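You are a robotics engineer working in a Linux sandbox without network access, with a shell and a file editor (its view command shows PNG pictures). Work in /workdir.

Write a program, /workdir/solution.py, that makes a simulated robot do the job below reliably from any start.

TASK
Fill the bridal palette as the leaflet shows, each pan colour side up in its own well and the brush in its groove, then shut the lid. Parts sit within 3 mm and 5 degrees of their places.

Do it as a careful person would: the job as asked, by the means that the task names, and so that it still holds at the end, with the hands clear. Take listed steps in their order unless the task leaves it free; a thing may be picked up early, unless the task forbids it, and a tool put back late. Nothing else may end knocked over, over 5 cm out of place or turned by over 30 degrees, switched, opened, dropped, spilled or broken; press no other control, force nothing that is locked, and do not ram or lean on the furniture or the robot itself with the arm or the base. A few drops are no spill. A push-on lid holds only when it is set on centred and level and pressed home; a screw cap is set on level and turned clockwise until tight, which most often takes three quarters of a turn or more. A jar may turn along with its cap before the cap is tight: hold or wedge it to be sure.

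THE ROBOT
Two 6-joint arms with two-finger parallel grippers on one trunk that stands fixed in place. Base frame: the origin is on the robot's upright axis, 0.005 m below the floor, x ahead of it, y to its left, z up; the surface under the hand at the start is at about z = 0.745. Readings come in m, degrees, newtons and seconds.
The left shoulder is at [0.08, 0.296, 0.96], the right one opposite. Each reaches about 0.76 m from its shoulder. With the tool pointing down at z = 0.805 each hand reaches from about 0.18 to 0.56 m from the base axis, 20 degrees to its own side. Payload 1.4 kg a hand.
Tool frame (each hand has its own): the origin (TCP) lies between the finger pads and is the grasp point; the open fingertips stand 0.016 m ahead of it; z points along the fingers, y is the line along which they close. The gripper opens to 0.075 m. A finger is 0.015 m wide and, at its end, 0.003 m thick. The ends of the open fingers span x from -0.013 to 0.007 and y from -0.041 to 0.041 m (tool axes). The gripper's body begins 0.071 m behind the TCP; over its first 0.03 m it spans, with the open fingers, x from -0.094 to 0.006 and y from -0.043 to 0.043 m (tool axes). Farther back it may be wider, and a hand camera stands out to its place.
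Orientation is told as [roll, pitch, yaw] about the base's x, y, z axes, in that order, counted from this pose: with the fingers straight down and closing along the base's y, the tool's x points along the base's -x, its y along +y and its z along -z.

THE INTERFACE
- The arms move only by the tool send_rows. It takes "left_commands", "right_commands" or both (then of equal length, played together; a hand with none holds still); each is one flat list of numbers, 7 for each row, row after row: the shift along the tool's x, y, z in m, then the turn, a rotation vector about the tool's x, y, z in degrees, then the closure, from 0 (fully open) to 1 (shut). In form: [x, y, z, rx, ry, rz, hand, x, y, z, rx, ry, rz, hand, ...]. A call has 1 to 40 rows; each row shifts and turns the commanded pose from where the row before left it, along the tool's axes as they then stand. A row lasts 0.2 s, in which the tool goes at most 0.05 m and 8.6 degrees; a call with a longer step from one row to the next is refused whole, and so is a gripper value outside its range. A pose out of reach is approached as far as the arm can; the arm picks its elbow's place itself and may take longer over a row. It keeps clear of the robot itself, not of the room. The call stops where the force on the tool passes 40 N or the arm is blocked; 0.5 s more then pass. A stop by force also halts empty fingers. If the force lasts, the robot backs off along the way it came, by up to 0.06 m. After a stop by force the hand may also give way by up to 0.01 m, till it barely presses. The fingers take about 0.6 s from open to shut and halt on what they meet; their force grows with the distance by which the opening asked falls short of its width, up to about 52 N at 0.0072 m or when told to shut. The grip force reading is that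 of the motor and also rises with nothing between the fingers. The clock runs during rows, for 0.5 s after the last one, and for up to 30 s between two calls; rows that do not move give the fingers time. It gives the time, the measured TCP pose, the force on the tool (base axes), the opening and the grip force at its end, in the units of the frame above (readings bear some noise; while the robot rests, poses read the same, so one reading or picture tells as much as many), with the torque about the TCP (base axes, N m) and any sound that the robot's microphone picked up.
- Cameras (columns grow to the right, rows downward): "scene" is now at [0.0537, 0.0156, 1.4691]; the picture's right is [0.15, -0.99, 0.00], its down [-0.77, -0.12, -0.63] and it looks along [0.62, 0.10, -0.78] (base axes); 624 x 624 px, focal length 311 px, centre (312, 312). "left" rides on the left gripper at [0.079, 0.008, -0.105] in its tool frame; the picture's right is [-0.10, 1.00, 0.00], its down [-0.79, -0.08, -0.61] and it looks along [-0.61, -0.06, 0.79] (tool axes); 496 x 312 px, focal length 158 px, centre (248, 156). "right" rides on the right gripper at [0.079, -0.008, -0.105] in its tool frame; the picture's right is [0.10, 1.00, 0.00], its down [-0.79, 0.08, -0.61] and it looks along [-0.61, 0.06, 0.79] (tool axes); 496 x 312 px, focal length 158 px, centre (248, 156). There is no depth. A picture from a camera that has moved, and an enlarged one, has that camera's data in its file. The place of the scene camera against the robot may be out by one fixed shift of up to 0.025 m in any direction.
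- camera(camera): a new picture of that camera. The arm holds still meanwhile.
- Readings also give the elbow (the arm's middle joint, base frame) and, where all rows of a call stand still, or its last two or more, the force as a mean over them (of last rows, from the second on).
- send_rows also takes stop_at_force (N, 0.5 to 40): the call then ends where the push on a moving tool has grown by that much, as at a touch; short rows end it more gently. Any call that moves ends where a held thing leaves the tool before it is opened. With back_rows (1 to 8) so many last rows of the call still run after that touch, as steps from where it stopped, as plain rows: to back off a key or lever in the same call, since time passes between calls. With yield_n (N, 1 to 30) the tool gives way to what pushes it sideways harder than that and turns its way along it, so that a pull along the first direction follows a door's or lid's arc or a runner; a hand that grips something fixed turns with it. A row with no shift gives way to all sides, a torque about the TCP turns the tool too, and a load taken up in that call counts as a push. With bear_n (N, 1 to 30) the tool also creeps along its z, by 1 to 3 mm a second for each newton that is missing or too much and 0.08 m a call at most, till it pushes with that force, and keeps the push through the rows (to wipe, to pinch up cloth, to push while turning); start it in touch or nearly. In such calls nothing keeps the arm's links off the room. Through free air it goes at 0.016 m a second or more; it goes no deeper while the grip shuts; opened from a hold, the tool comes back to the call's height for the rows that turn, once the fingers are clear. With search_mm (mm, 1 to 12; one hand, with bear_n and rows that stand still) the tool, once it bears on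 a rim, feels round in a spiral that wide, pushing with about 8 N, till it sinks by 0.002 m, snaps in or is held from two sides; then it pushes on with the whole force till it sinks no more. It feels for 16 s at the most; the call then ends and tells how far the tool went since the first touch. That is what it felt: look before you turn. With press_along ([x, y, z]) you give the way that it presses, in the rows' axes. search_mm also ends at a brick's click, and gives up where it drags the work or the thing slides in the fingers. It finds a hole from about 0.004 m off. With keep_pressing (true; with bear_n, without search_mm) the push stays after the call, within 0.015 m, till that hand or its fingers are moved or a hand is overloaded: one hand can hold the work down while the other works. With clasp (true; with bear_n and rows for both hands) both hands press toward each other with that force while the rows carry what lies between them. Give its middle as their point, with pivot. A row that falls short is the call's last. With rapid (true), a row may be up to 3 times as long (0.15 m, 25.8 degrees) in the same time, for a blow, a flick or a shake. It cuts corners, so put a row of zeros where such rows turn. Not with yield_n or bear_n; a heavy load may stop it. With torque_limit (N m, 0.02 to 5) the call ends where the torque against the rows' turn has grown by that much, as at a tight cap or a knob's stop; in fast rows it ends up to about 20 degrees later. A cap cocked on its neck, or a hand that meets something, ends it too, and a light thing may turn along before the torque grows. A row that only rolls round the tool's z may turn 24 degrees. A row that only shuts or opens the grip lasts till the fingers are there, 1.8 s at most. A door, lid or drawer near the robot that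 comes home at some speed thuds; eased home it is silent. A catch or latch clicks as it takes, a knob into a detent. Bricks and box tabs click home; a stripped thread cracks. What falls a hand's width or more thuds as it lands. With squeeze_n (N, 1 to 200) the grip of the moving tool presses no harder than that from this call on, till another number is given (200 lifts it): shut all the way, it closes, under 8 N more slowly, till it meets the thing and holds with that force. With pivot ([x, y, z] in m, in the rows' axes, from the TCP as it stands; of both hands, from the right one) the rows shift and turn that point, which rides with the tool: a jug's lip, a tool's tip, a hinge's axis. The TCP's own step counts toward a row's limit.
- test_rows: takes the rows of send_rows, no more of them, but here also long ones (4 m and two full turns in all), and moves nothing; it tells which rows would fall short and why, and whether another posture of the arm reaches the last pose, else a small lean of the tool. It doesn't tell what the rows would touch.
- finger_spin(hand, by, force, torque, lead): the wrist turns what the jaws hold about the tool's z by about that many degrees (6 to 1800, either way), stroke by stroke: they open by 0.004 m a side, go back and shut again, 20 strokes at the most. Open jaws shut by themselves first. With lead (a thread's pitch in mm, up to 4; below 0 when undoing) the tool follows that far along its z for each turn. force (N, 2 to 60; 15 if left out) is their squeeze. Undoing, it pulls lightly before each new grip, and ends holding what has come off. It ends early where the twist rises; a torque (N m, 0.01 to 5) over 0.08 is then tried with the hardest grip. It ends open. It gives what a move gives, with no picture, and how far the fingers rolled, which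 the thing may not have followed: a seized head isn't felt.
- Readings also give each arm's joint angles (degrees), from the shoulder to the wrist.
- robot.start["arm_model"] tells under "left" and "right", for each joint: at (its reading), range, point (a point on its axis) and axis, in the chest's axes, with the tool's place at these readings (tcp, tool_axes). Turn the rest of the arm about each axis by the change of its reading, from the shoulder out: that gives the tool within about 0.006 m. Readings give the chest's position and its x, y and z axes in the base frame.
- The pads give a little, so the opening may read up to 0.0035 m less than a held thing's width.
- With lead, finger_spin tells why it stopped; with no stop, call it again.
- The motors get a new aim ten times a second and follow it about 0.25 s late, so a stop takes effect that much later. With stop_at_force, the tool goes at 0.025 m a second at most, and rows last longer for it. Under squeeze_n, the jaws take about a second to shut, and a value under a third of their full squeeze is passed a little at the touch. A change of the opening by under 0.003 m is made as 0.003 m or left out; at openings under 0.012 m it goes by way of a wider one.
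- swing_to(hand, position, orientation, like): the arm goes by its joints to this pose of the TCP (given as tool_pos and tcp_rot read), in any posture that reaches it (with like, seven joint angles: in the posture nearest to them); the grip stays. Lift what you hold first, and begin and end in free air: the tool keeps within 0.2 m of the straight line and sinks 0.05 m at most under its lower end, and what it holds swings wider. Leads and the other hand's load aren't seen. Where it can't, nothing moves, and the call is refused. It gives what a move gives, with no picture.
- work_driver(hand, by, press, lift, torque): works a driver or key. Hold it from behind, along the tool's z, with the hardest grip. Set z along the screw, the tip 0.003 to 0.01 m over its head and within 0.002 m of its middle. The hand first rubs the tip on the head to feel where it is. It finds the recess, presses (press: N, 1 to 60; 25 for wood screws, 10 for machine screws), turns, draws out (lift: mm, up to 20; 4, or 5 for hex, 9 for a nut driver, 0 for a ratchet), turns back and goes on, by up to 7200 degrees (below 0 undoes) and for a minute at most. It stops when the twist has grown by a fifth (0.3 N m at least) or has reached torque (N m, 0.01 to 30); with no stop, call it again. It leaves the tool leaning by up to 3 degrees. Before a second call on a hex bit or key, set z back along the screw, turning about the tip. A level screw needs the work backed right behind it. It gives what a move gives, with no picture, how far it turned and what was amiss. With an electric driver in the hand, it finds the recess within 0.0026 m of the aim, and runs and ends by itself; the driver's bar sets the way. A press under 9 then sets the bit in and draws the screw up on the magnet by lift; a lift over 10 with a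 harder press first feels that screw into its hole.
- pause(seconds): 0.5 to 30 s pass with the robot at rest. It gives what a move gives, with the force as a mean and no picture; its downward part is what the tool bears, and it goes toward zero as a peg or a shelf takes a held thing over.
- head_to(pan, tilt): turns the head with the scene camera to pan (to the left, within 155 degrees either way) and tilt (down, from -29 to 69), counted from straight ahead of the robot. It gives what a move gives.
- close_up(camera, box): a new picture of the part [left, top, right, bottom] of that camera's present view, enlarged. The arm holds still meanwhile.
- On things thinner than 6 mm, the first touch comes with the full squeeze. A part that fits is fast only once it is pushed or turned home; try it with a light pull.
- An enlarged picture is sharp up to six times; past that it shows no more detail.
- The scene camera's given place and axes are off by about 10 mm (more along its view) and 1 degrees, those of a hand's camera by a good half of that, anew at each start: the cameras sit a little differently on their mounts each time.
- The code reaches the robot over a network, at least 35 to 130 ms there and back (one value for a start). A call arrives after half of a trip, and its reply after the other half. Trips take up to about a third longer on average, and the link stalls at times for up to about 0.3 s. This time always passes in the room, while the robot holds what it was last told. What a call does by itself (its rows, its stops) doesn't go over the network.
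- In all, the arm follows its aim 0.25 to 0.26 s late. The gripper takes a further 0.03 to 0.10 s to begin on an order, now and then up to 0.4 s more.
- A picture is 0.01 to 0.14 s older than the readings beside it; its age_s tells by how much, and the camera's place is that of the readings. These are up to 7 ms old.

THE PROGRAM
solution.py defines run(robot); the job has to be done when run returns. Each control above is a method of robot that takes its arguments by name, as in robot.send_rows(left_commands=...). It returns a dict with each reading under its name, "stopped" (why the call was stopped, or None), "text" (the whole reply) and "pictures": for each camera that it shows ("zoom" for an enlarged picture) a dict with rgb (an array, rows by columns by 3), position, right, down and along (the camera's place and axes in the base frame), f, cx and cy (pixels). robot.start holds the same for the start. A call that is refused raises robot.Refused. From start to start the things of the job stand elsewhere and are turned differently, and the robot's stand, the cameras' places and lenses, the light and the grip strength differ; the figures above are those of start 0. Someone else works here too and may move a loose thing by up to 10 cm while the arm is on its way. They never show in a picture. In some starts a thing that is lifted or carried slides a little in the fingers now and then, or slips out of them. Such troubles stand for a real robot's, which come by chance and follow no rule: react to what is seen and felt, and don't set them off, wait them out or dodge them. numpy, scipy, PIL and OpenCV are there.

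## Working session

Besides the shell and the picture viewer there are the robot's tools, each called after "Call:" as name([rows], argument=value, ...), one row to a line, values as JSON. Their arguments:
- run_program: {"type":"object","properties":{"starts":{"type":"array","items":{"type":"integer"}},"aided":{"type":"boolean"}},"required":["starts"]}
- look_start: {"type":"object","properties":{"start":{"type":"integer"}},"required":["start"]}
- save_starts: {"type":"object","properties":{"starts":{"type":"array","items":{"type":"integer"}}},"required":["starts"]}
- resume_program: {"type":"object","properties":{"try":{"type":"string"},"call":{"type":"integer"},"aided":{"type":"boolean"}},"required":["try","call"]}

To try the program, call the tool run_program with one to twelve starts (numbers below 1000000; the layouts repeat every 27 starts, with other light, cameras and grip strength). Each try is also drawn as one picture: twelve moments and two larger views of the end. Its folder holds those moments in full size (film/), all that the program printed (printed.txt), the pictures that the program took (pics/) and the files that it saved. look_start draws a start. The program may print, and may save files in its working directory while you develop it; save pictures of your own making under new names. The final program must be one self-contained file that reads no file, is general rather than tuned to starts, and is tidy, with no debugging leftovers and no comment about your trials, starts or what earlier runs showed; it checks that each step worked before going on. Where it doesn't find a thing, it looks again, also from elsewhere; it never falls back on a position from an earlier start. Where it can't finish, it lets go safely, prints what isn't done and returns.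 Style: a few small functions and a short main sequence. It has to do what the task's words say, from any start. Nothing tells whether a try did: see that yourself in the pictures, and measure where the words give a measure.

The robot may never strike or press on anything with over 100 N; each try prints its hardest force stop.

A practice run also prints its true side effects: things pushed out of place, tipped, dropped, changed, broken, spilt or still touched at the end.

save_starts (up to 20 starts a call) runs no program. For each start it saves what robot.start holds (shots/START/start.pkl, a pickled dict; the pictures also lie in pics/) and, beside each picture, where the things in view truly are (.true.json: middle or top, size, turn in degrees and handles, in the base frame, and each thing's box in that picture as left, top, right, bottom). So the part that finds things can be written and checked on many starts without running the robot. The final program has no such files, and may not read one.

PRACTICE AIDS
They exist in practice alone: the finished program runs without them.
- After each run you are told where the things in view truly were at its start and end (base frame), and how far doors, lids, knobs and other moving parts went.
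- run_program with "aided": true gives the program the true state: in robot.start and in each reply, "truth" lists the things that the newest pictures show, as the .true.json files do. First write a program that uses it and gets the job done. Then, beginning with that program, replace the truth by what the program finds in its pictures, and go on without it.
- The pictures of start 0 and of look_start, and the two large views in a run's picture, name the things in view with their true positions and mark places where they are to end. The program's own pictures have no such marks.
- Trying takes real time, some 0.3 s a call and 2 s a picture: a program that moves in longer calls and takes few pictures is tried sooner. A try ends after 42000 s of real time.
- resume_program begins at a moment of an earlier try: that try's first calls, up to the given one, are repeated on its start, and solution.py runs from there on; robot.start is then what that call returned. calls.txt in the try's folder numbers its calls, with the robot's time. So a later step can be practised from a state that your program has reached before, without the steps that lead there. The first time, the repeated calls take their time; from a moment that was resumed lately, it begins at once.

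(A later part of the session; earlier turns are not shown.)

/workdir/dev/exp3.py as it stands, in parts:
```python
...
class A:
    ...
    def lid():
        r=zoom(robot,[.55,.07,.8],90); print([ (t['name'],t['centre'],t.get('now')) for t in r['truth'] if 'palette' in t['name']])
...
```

View /workdir/tmp/a.png

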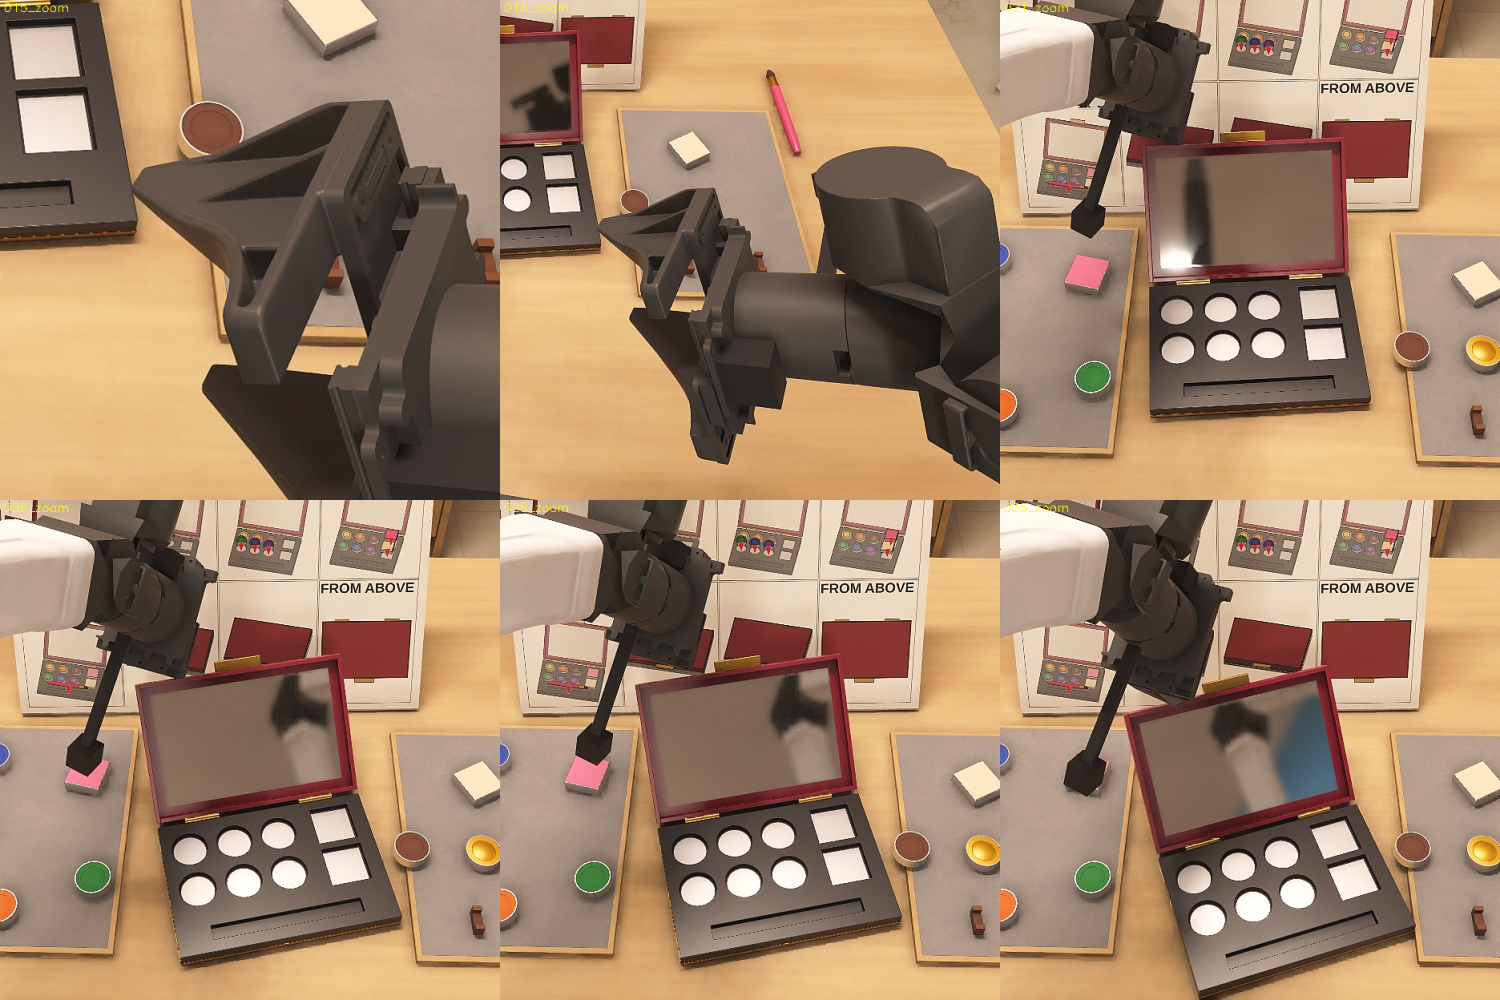

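View /workdir/tmp/b.png

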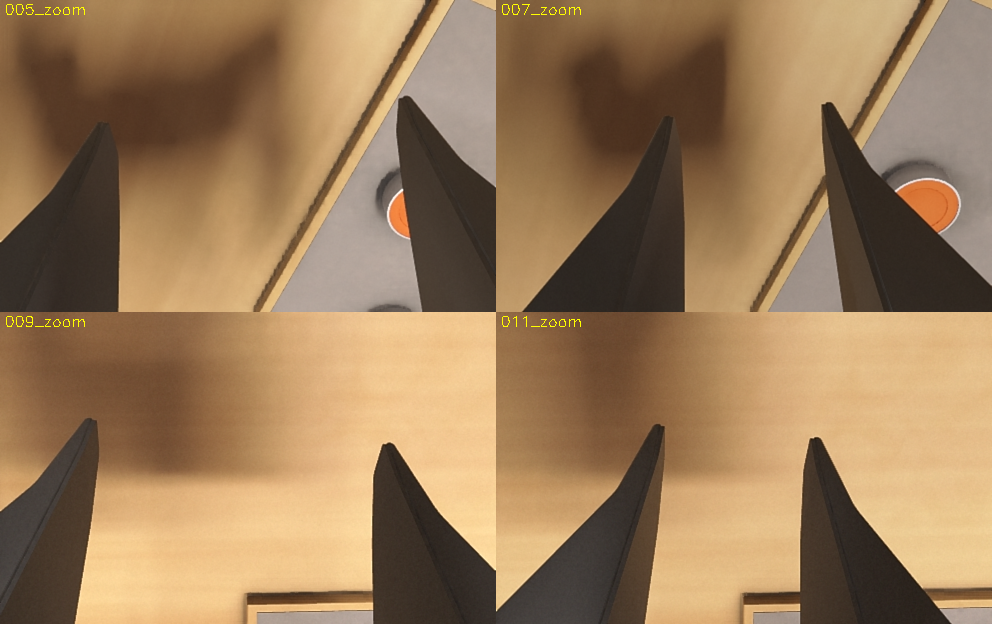

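```bash
cd /workdir
cat > dev/a_geom.py <<'E'
"""Fills the bridal palette as its leaflet shows and shuts the lid.

The scene camera finds the things. Each grip and each fit is then steered by the hand's own camera,
which measures the part against the fingers and against its well. Lengths are in m, poses are 4x4.
"""
import itertools

import cv2
import numpy as np
from numpy.linalg import inv, norm
from scipy.spatial.transform import Rotation

MM = 0.001
DEG = np.pi / 180
UP = np.array([0.0, 0.0, 1.0])
DOWNWARD = np.diag([-1.0, 1.0, -1.0])


class Trouble(Exception):
    """A step did not work and has to be begun anew."""


# ---------------------------------------------------------------- poses

def pose(point=(0, 0, 0), axes=None):
    result = np.eye(4)
    result[:3, 3] = point
    if axes is not None:
        result[:3, :3] = axes
    return result


def spin(vector):
    return cv2.Rodrigues(np.asarray(vector, float))[0]


def spin_vector(axes):
    return Rotation.from_matrix(axes[:3, :3]).as_rotvec()


def level(point, yaw):
    return pose(point, spin(UP * yaw))


def heading(place):
    return np.arctan2(place[1, 0], place[0, 0])


def slope(place):
    return np.arccos(np.clip(place[2, 2], -1, 1))


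def wrap(angle, period=2 * np.pi):
    return (angle + period / 2) % period - period / 2


def carry(place, points):
    return np.asarray(points) @ place[:3, :3].T + place[:3, 3]


def raised(place, height):
    return pose(UP * height) @ place


def blend(start, end, share):
    turn = spin(spin_vector(end[:3, :3] @ start[:3, :3].T) * share)
    return pose(start[:3, 3] + share * (end[:3, 3] - start[:3, 3]), turn @ start[:3, :3])


def hand_pose(point, yaw, lean, bank=0.0):
    """Fingers at a point, leaning from straight down toward the direction yaw, and sideways by bank."""
    return pose(point, spin(UP * yaw) @ spin([bank, 0, 0]) @ spin([0, -lean, 0]) @ DOWNWARD)

E
cat > tmp/k.py <<'E'
import sys,pickle; exec(open('dev/a_geom.py').read())
from scipy.optimize import least_squares
D=[]
for i in range(27):
    s=pickle.load(open(f'shots/{i}/start.pkl','rb'))
    for side,m in (('left',-1),('right',1)):
        a=s['arm_model'][side]; D.append((m,a['at'],np.array(a['tcp'])+[0,0,.96],3))
for n in range(3):
    for l in pickle.load(open(f'runs/006_start{n}/log.pkl','rb'))[0]: D.append((1,l[3],l[2][:3,3],.3))
def fk(q,c):
    d=lambda a:np.array([np.sin(a),0,np.cos(a)])
    a2=q[1];a3=a2+q[2];a4=a3+q[3]
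    w=np.array([.02,0,0])+c[0]*d(a2)+c[1]*d(a3)+c[2]*d(a3-np.pi/2)+c[3]*d(a4)
    Z=spin(UP*q[0]);R=Z@spin([0,a4,0])@spin([q[4],0,0])@spin(UP*q[5])
    return Z@w+R@[c[4],0,c[5]]
c0=np.array([.264,.245,.06,.0741,.0445,.166])
def res(c):
    return np.concatenate([(fk(np.radians([m*j[0],j[1],j[3],j[4],m*(j[5]-90),m*j[6]]),c)+[.06,-m*.3,.96]-p)*w for m,j,p,w in D]+[(c-c0)*[20,20,20,20,1,1]])
r=least_squares(res,c0);print(r.x,r.fun[:162].std()/3,r.fun[162:-6].reshape(-1,3).mean(0)/.3)
E
python3 tmp/k.py
```

```text
[0.26399869 0.24500174 0.06000031 0.07410049 0.04400499 0.16620192] 3.5542049166598554e-05 [ 7.09146765e-06  6.19189033e-06 -1.32482459e-05]
```

```bash
cd /workdir; cat > dev/b_arm.py <<'E'

# ---------------------------------------------------------------- arms

SIDES = {"left": 1, "right": -1}
TIP = pose((4 * MM, 0, 16 * MM))            # the fingertips in the tool frame; hand poses refer to them
WRIST_TO_TIP = TIP[:3, 3] + (0.044, 0, 0.1662)
UPPER_ARM, FOREARM, ELBOW_KINK, WRIST = 0.264, np.hypot(0.245, 0.06), np.arctan2(0.06, 0.245), 0.0741
JOINT_RANGE = np.array([[-100, -40, 30, -80, -75, -110], [100, 100, 160, 84, 75, 110]]) * DEG
PLAY = np.array([0.38, 1.5, 0.85, 0.75, 0.72, 0.65]) * DEG     # how far friction lets each joint trail its aim
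SAG = np.array([0, 0.28, 0.1, 0, 0, 0]) * DEG


def arm_root(side):
    return np.array([0.06, 0.3 * SIDES[side], 0.96])


def forward(side, joints):
    """The hand pose for these joint angles."""
    pitches = np.cumsum(joints[1:4]) - (0, ELBOW_KINK, 0)
    links = np.array([UPPER_ARM, FOREARM, WRIST])
    swing = spin(UP * joints[0])
    wrist = swing @ (0.02 + links @ np.sin(pitches), 0, links @ np.cos(pitches))
    axes = swing @ spin([0, pitches[2], 0]) @ spin([joints[4], 0, 0]) @ spin(UP * joints[5])
    return pose(arm_root(side) + wrist + axes @ WRIST_TO_TIP, axes)


def inverse(side, hand):
    """The joint angles for a hand pose; out of reach the elbow comes out straight."""
    wrist = hand[:3, 3] - hand[:3, :3] @ WRIST_TO_TIP - arm_root(side)
    swing = np.arctan2(wrist[1], wrist[0])
    axes = spin(-UP * swing) @ hand[:3, :3]
    pitch = np.arctan2(axes[0, 2], axes[2, 2]) % (2 * np.pi)
    out = np.hypot(*wrist[:2]) - 0.02 - WRIST * np.sin(pitch)
    up = wrist[2] - WRIST * np.cos(pitch)
    bend = np.arccos(np.clip((out ** 2 + up ** 2 - UPPER_ARM ** 2 - FOREARM ** 2) / (2 * UPPER_ARM * FOREARM), -1, 1))
    shoulder = np.arctan2(out, up) - np.arctan2(FOREARM * np.sin(bend), UPPER_ARM + FOREARM * np.cos(bend))
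    elbow = bend + ELBOW_KINK
    return np.array([swing, shoulder, elbow, pitch - shoulder - elbow,
                     -np.arcsin(np.clip(axes[1, 2], -1, 1)), np.arctan2(axes[1, 0], axes[1, 1])])


def leeway(side, hand):
    """How far the tightest joint stays inside its working range at this pose."""
    joints = inverse(side, hand)
    return min((joints - JOINT_RANGE[0]).min(), (JOINT_RANGE[1] - joints).min())


def levers(side, joints):
    """The fingertips' shift for a turn of each joint."""
    here = forward(side, joints)[:3, 3]
    return np.array([forward(side, joints + step)[:3, 3] - here for step in np.eye(6) * 1e-4]).T / 1e-4


class Motors:
    """One arm as its motors read it, driven so as to make up for the friction of its joints."""

    def __init__(self, robot, side):
        self.robot, self.side = robot, side
        self.note(robot.start)
        self.aim = self.joints.copy()
        self.trend = np.zeros(6)
        self.closure = 0.0

    def note(self, reply):
        self.reply = reply
        axes = Rotation.from_euler("xyz", reply[self.side + "_tcp_rot"], degrees=True).as_matrix() @ DOWNWARD
        self.read = pose(reply[self.side + "_tool_pos"], axes) @ TIP
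        self.joints = inverse(self.side, self.read)
        self.opening = reply[self.side + "_opening"]
        self.force = np.array(reply[self.side + "_contact_force"])

    def send(self, aims, **options):
        """Plays one row for each set of joint aims."""
        for first in range(0, len(aims), 40):
            tools = [forward(self.side, aim) @ inv(TIP) for aim in [self.aim, *aims[first:first + 40]]]
            rows = []
            for before, after in zip(tools, tools[1:]):
                step = inv(before) @ after
                rows += [*step[:3, 3], *spin_vector(step) / DEG, self.closure]
            self.note(self.robot.send_rows(**{self.side + "_commands": [float(v) for v in rows]}, **options))
            self.aim = aims[first:first + 40][-1].copy()

    def drive(self, targets, stride=0.03):
        """Goes in straight lines through the targets, each joint led by as much as it trails."""
        here, joints, aims = self.read, self.joints, []
        for target in targets:
            length = max(norm(target[:3, 3] - here[:3, 3]) / stride, norm(spin_vector(inv(here) @ target)) / (5 * DEG))
            count = max(1, int(np.ceil(length)))
            shares = np.arange(1, count + 1) / count
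            if target is targets[-1]:
                shares = np.r_[shares[:-1], 1 - np.array([0.4, 0.12, 0]) / count]
            for share in shares:
                step = inverse(self.side, blend(here, target, share)) - joints
                joints = joints + step
                self.trend = np.clip(self.trend + np.clip(step / (0.03 * DEG), -1, 1), -1, 1)
                aims.append(joints + self.trend * PLAY - SAG)
            here = target
        self.send(aims + aims[-1:])

    def nudge(self, steps):
        """Turns some joints by a little, while friction holds the others."""
        trend = np.where(np.abs(steps) > 0.03 * DEG, np.sign(steps), 0)
        going_on = (trend == self.trend) & (trend != 0)
        aim = np.where(going_on, self.aim, self.joints + 0.8 * trend * PLAY - SAG) + steps
        self.trend = trend
        self.send([aim, aim])

    def settle(self, point, tolerance=0.3 * MM):
        """Puts the fingertips, with the wrist alone, where the shoulder's swing leads to the point."""
        for count in range(8):
            lever = levers(self.side, self.joints)
            steps = np.zeros(6)
            steps[3:5] = np.linalg.solve(lever[:, [1, 3, 4]], point - self.read[:3, 3])[1:]
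            if norm(lever @ steps) < tolerance:
                break
            self.nudge(0.8 * steps)
        return count, lever @ steps

E
cat > dev/exp4.py <<'E'
import pickle
np.set_printoptions(precision=2,suppress=True,linewidth=200)
def run(robot):
    arms={s:Motors(robot,s) for s in SIDES}; log=[]
    def zoom(cam,p,w,tag,c=None):
        c=c or robot.start['pictures']['scene']; d=np.array(p)-c['position']; z=d@c['along']; w=w*c['f']/z
        u=c['cx']+c['f']*(d@c['right'])/z; v=c['cy']+c['f']*(d@c['down'])/z
        r=robot.close_up(camera=cam,box=[max(0,int(u-w)),int(v-w),min(624,int(u+w)),int(v+w)]); log.append((tag,cam,p,r))
    def hz(a,box,tag,p=None):
        r=robot.close_up(camera=a.side,box=box); log.append((tag,a.side,p,r,a.read.copy(),a.opening))
    def go(a,T,tag=''):
        a.drive([T]); print(tag,(a.read[:3,3]-T[:3,3])*1000,(a.joints-inverse(a.side,T))/DEG,a.reply['stopped'])
    park=lambda a:go(a,hand_pose([.25,.48*SIDES[a.side],.95],0,0))
    for a in arms.values(): park(a); hz(a,[178,112,318,200],'fingers')
    truth=robot.camera(camera='scene')['truth']
    pal=[t for t in truth if t['name']=='bridal palette'][0]; P=level(np.array(pal['centre'])+[0,0,.008],pal['yaw']*DEG)
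    zoom('scene',P[:3,3],.14,'palette')
    for y in (-.36,-.05,.26): zoom('scene',[.5,y,.75],.21,'tile')
    parts=[t for t in truth if t['name'].endswith(' pan') or t['name'].endswith('w brush')]
    for t in parts: zoom('scene',t['centre'],.13,'part')
    rng=np.random.default_rng(1)
    for a in arms.values():
        def best(p,dy=0):
            d=p-arm_root(a.side); y=np.arctan2(d[1],d[0])+dy
            for l in range(10,60,3):
                T=hand_pose(p,y,l*DEG)
                if leeway(a.side,T)>.05: break
            return T
        a.closure=.35
        for x,y,z,dy in ((0,0,.09,0),(-.05,-.03,.04,.5),(.05,-.03,.04,-.5),(0,-.08,.04,0),(0,.0,.03,0)):
            T=best(carry(P,[x,y,z]),dy); go(a,T,'pal'); hz(a,[108,50,388,226],'pal')
        for i in range(7):
            p=T[:3,3]+rng.uniform(-2,2,3)*MM; n,e=a.settle(p); print('settle',n,e*1000)
            if i<4: hz(a,[108,50,388,226],'small')
        for s in (.8,.5,-1.5):
            b=a.read[:3,3]; q=a.joints; a.nudge(np.array([0,s,0,0,0,0])*DEG); print('j2',s,(a.joints-q)/DEG); hz(a,[108,50,388,226],'small')
        for t in parts:
            if (t['centre'][1]>P[1,3])!=(a.side=='left'): continue
            T=best(np.array(t['centre'])+[0,0,.035]); a.drive([raised(a.read,.1),raised(T,.1)]); go(a,T,'part'); hz(a,[178,82,318,170] if 'pan' in t['name'] else [128,50,368,200],'hpart',t)
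        a.drive([raised(a.read,.1)]); park(a)
    a=arms['right']; a.closure=0
    p=np.array([.42,-.2,1.08]); y=robot.start['pictures']['scene']['position']-p; y/=norm(y); z=np.cross(UP,y); z/=norm(z); z*=np.sign(z[0])
    for sg in (1,-1):
        T=pose(p,np.c_[np.cross(sg*y,z),sg*y,z]); print(leeway('right',T),T[2,0])
        if leeway('right',T)>0: go(a,T); zoom('scene',p-.04*z,.09,'profile'); log[-1]+=(a.read.copy(),); break
    T=hand_pose([.3,-.35,.95],0,.2)@inv(TIP); a.note(robot.swing_to(hand='right',position=T[:3,3].tolist(),orientation=[0,-.2/DEG,0])); a.aim=inverse('right',T@TIP); print('swing',(a.joints-a.aim)/DEG)
    for d in (-.03,.03): go(a,raised(a.read,d))
    print(robot.test_rows(right_commands=[0,0,0,0,0,0,0])['text'])
    pickle.dump((truth,log),open('log.pkl','wb'))
E
cat dev/a_geom.py dev/b_arm.py dev/exp4.py > solution.py
```

```text
(no output)
```

Call:
run_program(starts=[0,18,5], aided=true)

```text
start 0: the program ran to its end; ended at 178 s after 167 calls; force stops 0; side effects: none; picture: runs/008_start0/film.png
truly, at the start (base frame, m): bridal palette middle [0.478, 0.057, 0.753], turned -78.0 degrees; eyeshadow pan middle [0.494, -0.151, 0.759], turned 118.0 degrees; eyeshadow pan middle [0.377, 0.271, 0.759], turned -7.0 degrees; eyeshadow pan middle [0.489, -0.086, 0.759], turned 84.0 degrees; eyeshadow pan middle [0.417, 0.196, 0.759], turned 32.0 degrees; eyeshadow pan middle [0.535, 0.327, 0.759], turned -83.0 degrees; eyeshadow pan middle [0.448, 0.319, 0.759], turned 84.0 degrees; blusher pan middle [0.529, 0.23, 0.759], turned 84.0 degrees; highlighter pan middle [0.574, -0.149, 0.759], turned -55.0 degrees; eyeshadow brush middle [0.658, -0.27, 0.751], turned 9.0 degrees; pan board middle [0.466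, 0.274, 0.749], turned -83.0 degrees; palette lid middle [0.6, 0.083, 0.803], turned to 135.0 degrees (shut 0.0, open 135.0); brush board middle [0.52, -0.173, 0.755], turned -83.0 degrees
truly, at the end (base frame, m): bridal palette middle [0.478, 0.057, 0.753], turned -78.0 degrees; eyeshadow pan middle [0.494, -0.151, 0.759], turned 118.0 degrees; eyeshadow pan middle [0.377, 0.271, 0.759], turned -7.0 degrees; eyeshadow pan middle [0.489, -0.086, 0.759], turned 84.0 degrees; eyeshadow pan middle [0.417, 0.196, 0.759], turned 32.0 degrees; eyeshadow pan middle [0.535, 0.327, 0.759], turned -83.0 degrees; eyeshadow pan middle [0.448, 0.319, 0.759], turned 84.0 degrees; blusher pan middle [0.529, 0.23, 0.759], turned 84.0 degrees; highlighter pan middle [0.574, -0.149, 0.759], turned -55.0 degrees; eyeshadow brush middle [0.658, -0.27, 0.751], turned 9.0 degrees; brush board middle [0.52, -0.173, 0.755], turned -83.0 degrees; pan board middle [0.466, 0.274, 0.749], turned -83.0 degrees
truly, parts that move: palette lid turns from 0 (shut) to 135 (open) degrees: 135 at the start, 135 to 135 on the way, 135 at the end
 [-1.88  0.38 -1.73] [-0.06  0.58 -0.06  0.33 -0.52  0.04] None
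 [-0.68  0.49 -0.88] [-0.05  0.25 -0.02  0.19 -0.06  0.05] None
pal [-0.68  0.69  1.55] [-0.11 -0.17 -0.03  0.3  -0.47 -0.37] None
pal [1.56 0.47 0.24] [ 0.02  0.06 -0.17 -0.03 -0.37 -0.32] None
pal [-0.64 -0.7   1.54] [ 0.   -0.39  0.38 -0.14  0.36  0.27] None
pal [ 1.88  0.86 -0.05] [ 0.16  0.12 -0.19 -0.02 -0.2  -0.03] None
pal [ 0.1  -0.82  1.94] [ 0.04 -0.25  0.01  0.03  0.26 -0.23] None
settle 7 [-0.08 -0.36 -0.01]
settle 7 [ 1.92 -0.39 -0.  ]
settle 2 [0.24 0.02 0.  ]
settle 1 [-0.01  0.14  0.  ]
settle 7 [ 1.18 -0.62 -0.02]
settle 1 [-0.19 -0.22 -0.  ]
settle 7 [-2.59  1.33 -0.01]
j2 0.8 [-0.05  0.24  0.1  -0.04 -0.09  0.05]
j2 0.5 [ 0.05  0.68 -0.13  0.15  0.09 -0.05]
j2 -1.5 [ 0.07 -1.14  0.07 -0.13  0.01  0.07]
part [-1.24 -0.96 -2.25] [-0.24  0.34  0.13 -0.17 -0.13 -0.17] None
part [-0.16  0.26 -1.95] [-0.01  0.35 -0.05 -0.1  -0.13 -0.15] None
part [ 0.97 -1.92  1.45] [-0.16  0.02 -0.37  0.25  0.22  0.09] None
part [ 0.07 -1.57 -0.55] [-0.04 -0.03  0.19 -0.26  0.38 -0.13] None
part [ 0.9  -1.82  0.24] [-0.08  0.05 -0.15 -0.1   0.27 -0.17] None
 [-3.68 -0.68  0.92] [ 0.17 -0.54  0.44  0.34 -0.18  0.47] None
pal [-0.4   0.76  1.67] [ 0.16 -0.09 -0.2   0.18  0.26  0.15] None
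pal [-0.93  0.32  2.37] [ 0.14 -0.72  0.91 -0.39  0.18  0.19] None
pal [-3.41 -3.1  -2.03] [-0.03 -0.04  0.55  0.42  0.06 -0.  ] None
pal [-1.03 -0.11 -1.35] [ 0.03  0.11  0.11 -0.02 -0.07  0.18] None
pal [1.15 0.48 3.08] [-0.04 -0.17 -0.32  0.19  0.02  0.06] None
settle 7 [0.18 0.58 0.07]
settle 4 [-0.04  0.   -0.01]
settle 7 [0.02 0.39 0.03]
settle 7 [0.49 0.31 0.09]
settle 1 [0.13 0.25 0.04]
settle 7 [ 0.13 -0.    0.01]
settle 0 [-0.15  0.13 -0.  ]
j2 0.8 [ 0.07  0.54 -0.08  0.04  0.22  0.07]
j2 0.5 [ 0.01 -0.02  0.39 -0.17  0.    0.01]
j2 -1.5 [-0.08 -0.98 -0.11  0.09 -0.12 -0.07]
part [-0.71  2.65  0.05] [ 0.29  0.04 -0.09  0.05 -0.06  0.24] None
part [-0.31 -0.47  0.15] [ 0.04 -0.15  0.24 -0.1   0.23  0.15] None
part [ 0.45 -0.77 -0.28] [-0.06  0.11 -0.14  0.04  0.1   0.01] None
part [-0.45  1.9   1.59] [ 0.2  -0.   -0.39  0.49  0.08  0.15] None
 [-1.84  1.75  3.39] [ 0.07 -0.85  0.13  0.44  0.04  0.17] None
0.02653793624881584 -0.7376035168299829
 [ 2.   -0.56 -4.11] [ 0.02  0.65 -0.12  0.67  0.2  -0.41] None
swing [-0.4   0.75  1.12 -3.79 -3.08  2.7 ]
 [-1.3  -3.85 -2.91] [ 0.12  0.81 -0.14  0.13  1.44  0.  ] None
 [-0.25 -0.43  3.79] [ 0.08 -1.05  0.11 -0.02  0.28  0.11] None
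every row is in reach

start 18: the program ran to its end; ended at 190 s after 167 calls; force stops 0; side effects: none; picture: runs/008_start18/film.png
truly, at the start (base frame, m): bridal palette middle [0.514, 0.031, 0.751], turned -96.0 degrees; eyeshadow pan middle [0.636, -0.285, 0.755], turned -101.0 degrees; eyeshadow pan middle [0.418, 0.311, 0.757], turned -175.0 degrees; eyeshadow pan middle [0.495, -0.284, 0.757], turned 74.0 degrees; eyeshadow pan middle [0.506, 0.258, 0.757], turned 131.0 degrees; eyeshadow pan middle [0.536, 0.319, 0.757], turned 29.0 degrees; eyeshadow pan middle [0.449, 0.246, 0.757], turned 42.0 degrees; blusher pan middle [0.572, 0.216, 0.757], turned 112.0 degrees; highlighter pan middle [0.547, -0.277, 0.757], turned -1.0 degrees; eyeshadow brush middle [0.568, -0.186, 0.756], turned 1.0 degrees; brush board middle [0.53, -0.19, 0.753], turned -87.0 degrees; pan board middle [0.512, 0.257, 0.747], turned -84.0 degrees
truly, at the end (base frame, m): bridal palette middle [0.514, 0.031, 0.751], turned -96.0 degrees; eyeshadow pan middle [0.636, -0.285, 0.755], turned -101.0 degrees; eyeshadow pan middle [0.418, 0.311, 0.757], turned -175.0 degrees; eyeshadow pan middle [0.495, -0.284, 0.757], turned 74.0 degrees; eyeshadow pan middle [0.506, 0.258, 0.757], turned 131.0 degrees; eyeshadow pan middle [0.536, 0.319, 0.757], turned 29.0 degrees; eyeshadow pan middle [0.429, 0.195, 0.757], turned 44.0 degrees; blusher pan middle [0.572, 0.216, 0.757], turned 112.0 degrees; highlighter pan middle [0.547, -0.277, 0.757], turned -1.0 degrees; eyeshadow brush middle [0.568, -0.186, 0.756], turned 1.0 degrees; brush board middle [0.53, -0.19, 0.753], turned -87.0 degrees; pan board middle [0.512, 0.257, 0.747], turned -84.0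 degrees
truly, parts that move: palette lid turns from 0 (shut) to 135 (open) degrees: 135 at the start, 135 to 135 on the way, 135 at the end
 [1.48 0.13 1.73] [-0.01 -0.82  0.32 -0.61  0.2  -0.12] None
 [ 0.43  0.32 -4.46] [ 0.12  0.84  0.2  -0.26 -0.03 -0.18] None
pal [-0.42  1.91  0.72] [-0.01 -0.92  1.61 -0.79 -0.43  0.23] None
pal [ 0.71  0.53 -2.96] [ 0.02  0.12  0.45 -0.72 -0.14  0.25] None
pal [-0.26  0.46  0.81] [ 0.02 -0.26  0.33 -0.07 -0.   -0.02] None
pal [ 0.26  0.77 -1.75] [-0.03  0.08  0.28 -0.35 -0.28  0.13] None
pal [-1.    0.44  0.71] [ 0.02 -0.34  0.51 -0.07  0.09 -0.03] None
settle 7 [ 2.71 -1.38  0.09]
settle 4 [-0.16  0.25 -0.01]
settle 4 [-0.28  0.02 -0.01]
settle 7 [-2.06  0.67 -0.09]
settle 6 [ 0.01 -0.11  0.  ]
settle 3 [-0.08 -0.29  0.  ]
settle 7 [-1.09  0.44 -0.06]
j2 0.8 [-0.04  0.2   0.52 -0.22  0.01  0.06]
j2 0.5 [-0.07  0.59  0.04 -0.13  0.01  0.03]
j2 -1.5 [ 0.01 -1.86  0.97 -0.51 -0.02 -0.09]
part [-0.23 -0.22 -1.95] [ 0.12  0.11  0.36 -0.57  0.28 -0.12] None
part [1.37 0.95 0.15] [ 0.22  0.18 -0.36  0.08  0.21  0.04] None
part [ 0.63 -0.07 -0.16] [ 0.03 -0.19  0.4  -0.5   0.07 -0.18] None
part [-0.76 -0.79 -2.25] [-0.04  0.12  0.39 -0.5   0.21  0.06] None
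part [-1.54 -1.33 -2.79] [-0.06 -0.23  1.08 -0.75  0.24 -0.27] None
 [-0.77 -0.16  1.89] [-0.14 -0.55  0.16  0.01 -0.34 -0.14] None
pal [ 0.98 -0.16  1.31] [-0.04  0.12 -0.49  0.28  0.12  0.05] None
pal [-0.24  0.45  2.63] [ 0.08 -1.01  1.49 -0.9   0.14  0.11] None
pal [-0.62  0.17  1.95] [ 0.04 -0.06 -0.33  0.47 -0.05 -0.03] None
pal [-1.36 -0.22  0.35] [ 0.   -0.31  0.52 -0.11 -0.15  0.29] None
pal [0.04 0.1  2.77] [-0.06 -0.26 -0.1   0.26 -0.19  0.04] None
settle 1 [0.15 0.24 0.05]
settle 7 [1.33 0.7  0.31]
settle 3 [ 0.2  -0.2   0.01]
settle 2 [ 0.23 -0.03  0.04]
settle 5 [0.09 0.04 0.02]
settle 7 [0.4  0.63 0.14]
settle 4 [-0.13 -0.23 -0.05]
j2 0.8 [-0.05  0.69 -0.17  0.19 -0.12 -0.04]
j2 0.5 [-0.    0.12 -0.21  0.19 -0.   -0.  ]
j2 -1.5 [ 0.04 -1.78  0.48 -0.3   0.01  0.04]
part [-0.71  1.28  2.12] [ 0.14 -0.74  1.01 -0.47  0.05  0.12] None
part [-0.12 -1.07 -0.15] [-0.1   0.18 -0.28  0.3   0.08 -0.09] None
part [-0.13  0.39  1.05] [ 0.12 -0.24  0.21 -0.07  0.2   0.02] None
part [ 1.77 -1.38  0.81] [-0.16  0.2  -0.56  0.16  0.12  0.09] None
 [-0.52  0.86  5.48] [ 0.21 -0.79 -0.43  0.68  0.22  0.21] None
0.020727122533727993 -0.7303988639911285
 [ 0.54  0.9  -4.35] [ 0.23  0.2  -0.17  2.17  0.3  -1.1 ] None
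swing [-0.41  0.69  1.28 -3.92 -2.88  2.68]
 [-1.34 -3.59 -2.51] [ 0.01  0.6  -0.03  0.06  1.21 -0.  ] None
 [ 0.52 -0.62  4.99] [ 0.08 -0.8  -0.39  0.33  0.3   0.11] None
every row is in reach

start 5: the program crashed; ended at 94 s after 99 calls; force stops 0; side effects: none; picture: runs/008_start5/film.png
truly, at the start (base frame, m): bridal palette middle [0.506, 0.077, 0.75], turned -80.0 degrees; eyeshadow pan middle [0.645, -0.155, 0.756], turned 112.0 degrees; eyeshadow pan middle [0.533, 0.3, 0.756], turned -87.0 degrees; eyeshadow pan middle [0.489, -0.23, 0.756], turned 52.0 degrees; eyeshadow pan middle [0.585, 0.247, 0.756], turned 35.0 degrees; eyeshadow pan middle [0.48, 0.284, 0.756], turned 101.0 degrees; eyeshadow pan middle [0.417, 0.282, 0.756], turned 102.0 degrees; blusher pan middle [0.508, 0.356, 0.756], turned -86.0 degrees; highlighter pan middle [0.674, -0.089, 0.754], turned -57.0 degrees; eyeshadow brush middle [0.381, -0.168, 0.748], turned 90.0 degrees; pan board middle [0.511, 0.295, 0.746], turned -85.0 degrees; brush board middle [0.547, -0.153, 0.753], turned -81.0 degrees; palette lid middle [0.628, 0.099, 0.8], turned to 135.0 degrees (shut 0.0, open 135.0)
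truly, at the end (base frame, m): bridal palette middle [0.458, 0.038, 0.75], turned -72.0 degrees; eyeshadow pan middle [0.645, -0.155, 0.756], turned 112.0 degrees; eyeshadow pan middle [0.533, 0.3, 0.756], turned -87.0 degrees; eyeshadow pan middle [0.489, -0.23, 0.756], turned 52.0 degrees; eyeshadow pan middle [0.585, 0.247, 0.756], turned 35.0 degrees; eyeshadow pan middle [0.48, 0.284, 0.756], turned 101.0 degrees; eyeshadow pan middle [0.417, 0.282, 0.756], turned 102.0 degrees; blusher pan middle [0.508, 0.356, 0.756], turned -86.0 degrees; highlighter pan middle [0.674, -0.089, 0.754], turned -57.0 degrees; eyeshadow brush middle [0.381, -0.168, 0.748], turned 90.0 degrees; pan board middle [0.511, 0.295, 0.746], turned -85.0 degrees; palette lid middle [0.576, 0.077, 0.8], turned to 135.0 degrees (shut 0.0, open 135.0); palette leaflet middle [0.807, 0.079, 0.875], turned -82.0 degrees; brush board middle [0.547, -0.153, 0.753], turned -81.0 degrees
truly, parts that move: palette lid turns from 0 (shut) to 135 (open) degrees: 135 at the start, 135 to 135 on the way, 135 at the end
 [ 3.21 -0.22  0.97] [-0.39  0.05 -0.35 -0.14  0.08 -0.09] None
 [-2.17  2.07 -1.86] [-0.01  0.21  0.32  0.32 -0.12 -0.  ] None
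pal [-1.15  1.19  3.65] [ 0.1  -0.65  0.41  0.24  0.09 -0.06] None
pal [-0.76  1.32 -1.15] [ 0.06  0.    0.27 -0.1  -0.11  0.1 ] None
pal [ 1.1  -0.37  1.95] [ 0.09  0.38 -1.19  0.76  0.12 -0.09] None
pal [-0.64 -0.35 -0.05] [-0.08  0.13 -0.22  0.29 -0.02 -0.1 ] None
pal [-0.75  0.66  2.75] [-0.01 -0.33 -0.    0.43 -0.11 -0.07] None
settle 7 [0.54 0.2  0.  ]
settle 7 [ 0.7  -0.22  0.  ]
settle 7 [-0.72  0.28 -0.01]
settle 7 [-1.95  0.8  -0.02]
settle 7 [0.42 0.16 0.  ]
settle 7 [ 0.73 -0.95  0.01]
settle 5 [-0.11  0.08 -0.  ]
j2 0.8 [-0.01  0.79 -0.09  0.2   0.12  0.09]
j2 0.5 [ 0.02 -0.12  0.25 -0.23 -0.01 -0.08]
j2 -1.5 [ 0.   -1.34 -0.01  0.15 -0.    0.  ]
part [ 0.87  0.03 -0.15] [-0.04  0.12 -0.19 -0.03 -0.09  0.06] None
part [-0.14  1.35  1.01] [ 0.    0.33 -0.89  0.76 -0.37  0.14] None
Traceback (most recent call last):
  File "solution.py", line 230, in run
    T=best(np.array(t['centre'])+[0,0,.035]); a.drive([raised(a.read,.1),raised(T,.1)]); go(a,T,'part'); hz(a,[178,82,318,170] if 'pan' in t['name'] else [128,50,368,200],'hpart',t)
                                                                                         ~~^^^^^^^^^^^^
  File "solution.py", line 203, in go
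    a.drive([T]); print(tag,(a.read[:3,3]-T[:3,3])*1000,(a.joints-inverse(a.side,T))/DEG,a.reply['stopped'])
    ~~~~~~~^^^^^
  File "solution.py", line 171, in drive
    self.send(aims + aims[-1:])
    ~~~~~~~~~^^^^^^^^^^^^^^^^^^
  File "solution.py", line 153, in send
    self.note(self.robot.send_rows(**{self.side + "_commands": [float(v) for v in rows]}, **options))
              ~~~~~~~~~~~~~~~~~~~~^^^^^^^^^^^^^^^^^^^^^^^^^^^^^^^^^^^^^^^^^^^^^^^^^^^^^^^^^^^^^^^^^^
Refused: row 1 steps farther than a row can; nothing moved
```

```bash
cd /workdir; cat > tmp/v.py <<'E'
import pickle,cv2,numpy as np
ims=[]
for n in (0,18):
    truth,log=pickle.load(open(f'runs/008_start{n}/log.pkl','rb'))
    for l in log:
        if l[0]=='hpart': ims.append(l[3]['pictures']['zoom']['rgb'][::-1,::-1,::-1])
        if l[0]=='profile': pr=l[3]['pictures']['zoom']; rd=l[4]
ims=[ims[i] for i in (0,4,5,6,7,8,14,15,16,17,13,11)]
cv2.imwrite('tmp/a.png',np.vstack([np.hstack(ims[i:i+3]) for i in range(0,12,3)]))
im=cv2.resize((255*(pr['rgb'][:,:,::-1]/255)**.7).astype(np.uint8),None,fx=1.5,fy=1.5,interpolation=cv2.INTER_CUBIC)
def pj(p):
    d=rd[:3,:3]@p+rd[:3,3]-pr['position']; return np.array([pr['cx']+pr['f']*(d@pr['right'])/(d@pr['along']),pr['cy']+pr['f']*(d@pr['down'])/(d@pr['along'])])*1.5
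print(pj([0,0,0]),pj([.01,0,0])-pj([0,0,0]),pj([0,0,.01])-pj([0,0,0]),pj([0,.04,0]),pj([0,-.04,0]),np.linalg.norm(rd[:3,3]-pr['position']))
cv2.imwrite('tmp/b.png',im)
E
python3 tmp/v.py
```

```text
[255.79814246 390.75301261] [-24.45252438  44.60932128] [-49.22280936 -22.04172795] [254.94850258 387.42393871] [256.53795123 393.65174436] 0.5777894107061218
```

View /workdir/tmp/a.png

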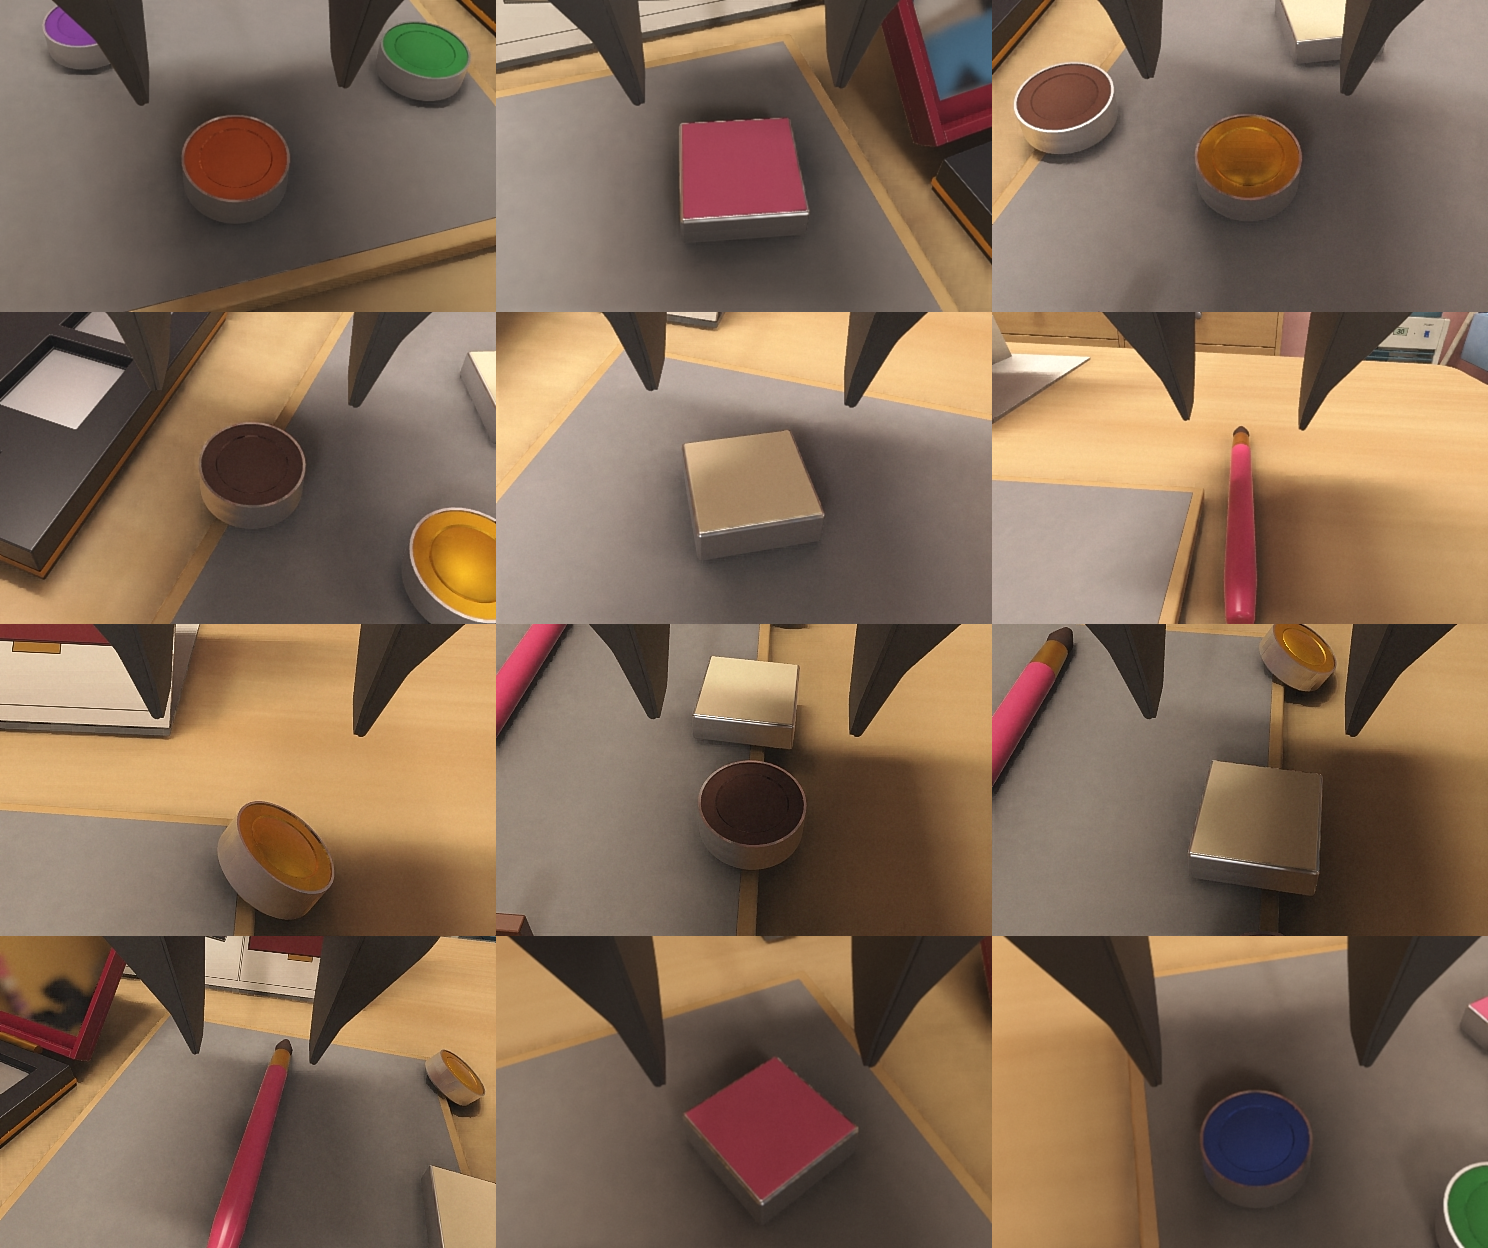

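View /workdir/tmp/b.png

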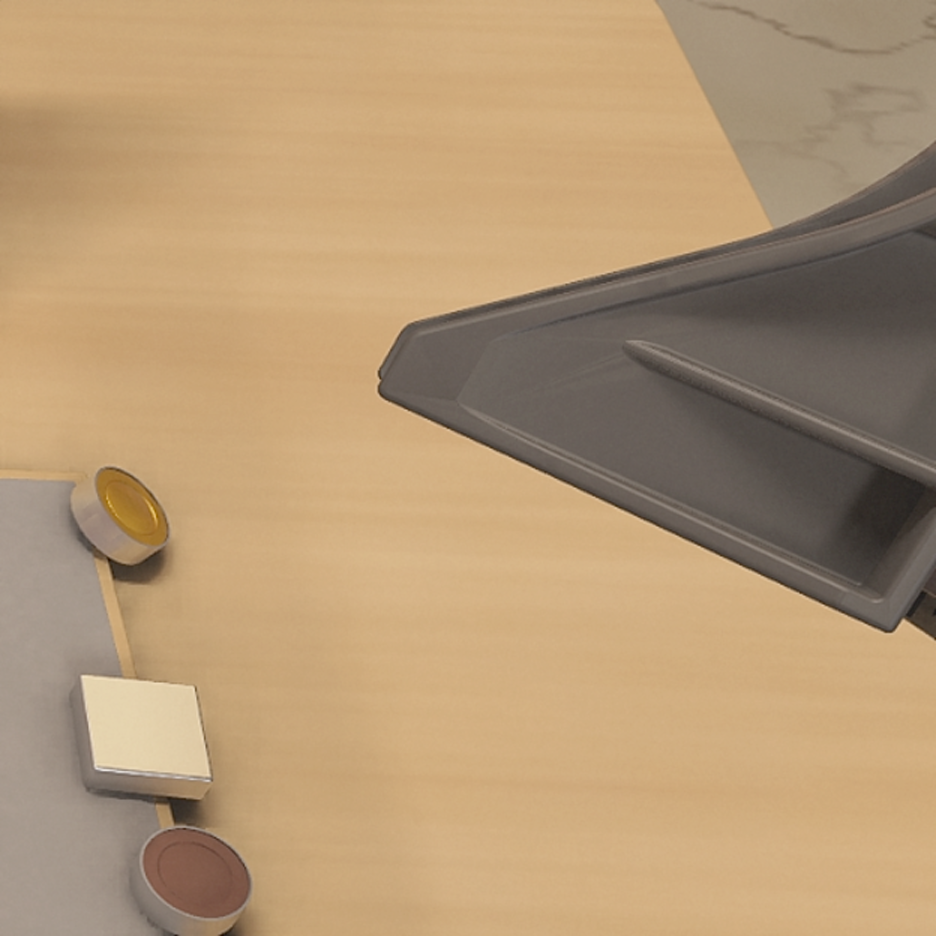

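```bash
cd /workdir
cat > tmp/c.py <<'E'
import pickle,json,cv2,numpy as np
np.set_printoptions(precision=2,suppress=True,linewidth=200)
names='gold orange brown green blue purple pink cream brush'.split(); S={n:[] for n in names+['table','board']}
def pj(c,p):
    d=np.array(p)-c['position']; return np.array([c['cx']+c['f']*(d@c['right'])/(d@c['along']),c['cy']+c['f']*(d@c['down'])/(d@c['along'])])
for i in range(27):
  s=pickle.load(open(f'shots/{i}/start.pkl','rb'))
  for cam in ('scene','left','right'):
    c=s['pictures'][cam]
    t=[o for o in json.load(open(f'shots/{i}/pics/000_{cam}.true.json'))['things'] if o['name'].endswith(' pan') or o['name'].endswith('w brush')]
    if len(t)!=9: continue
    for n,o in zip(names,t):
        b=o['box']
        if b[2]-b[0]<8 or b[3]-b[1]<7: continue
        u,v=(b[0]+b[2])//2,(b[1]+b[3])//2-(cam=='scene'); S[n].append(np.median(c['rgb'][v-1:v+2,u-1:u+2].reshape(-1,3),0))
    if cam=='scene':
        u,v=pj(c,[.3,0,.745]).astype(int); S['table'].append(c['rgb'][v-3:v+3,u-3:u+3].mean((0,1)))
for n,v in S.items():
    if not v: continue
    h=cv2.cvtColor(np.float32(v)[None]/255,cv2.COLOR_RGB2HSV)[0]
    print(n,len(v),*np.percentile(h,[5,20,50,80,95],axis=0).T)
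ims=[]
for n in (0,18):
    truth,log=pickle.load(open(f'runs/008_start{n}/log.pkl','rb'))
    c=[l for l in log if l[0]=='part'][-1][3]['pictures']['zoom']; t=[t for t in truth if t['name']=='eyeshadow brush'][0]
    a=np.radians(t['yaw']); gx,gy=np.meshgrid(np.arange(-90,90,.125)/1e3,np.arange(25,-25,-.125)/1e3)
    P=np.array(t['centre'])+gx[...,None]*[np.cos(a),np.sin(a),0]+gy[...,None]*[-np.sin(a),np.cos(a),0]
    uv=pj(c,P).astype(np.float32)-.5; ims.append(cv2.remap(c['rgb'],uv[0],uv[1],cv2.INTER_CUBIC)[:,:,::-1])
cv2.imwrite('tmp/a.png',np.vstack(ims))
E
python3 tmp/c.py
```

```text
Traceback (most recent call last):
  File "/workdir/tmp/c.py", line 13, in <module>
    b=o['box']
      ~^^^^^^^
KeyError: 'box'
```

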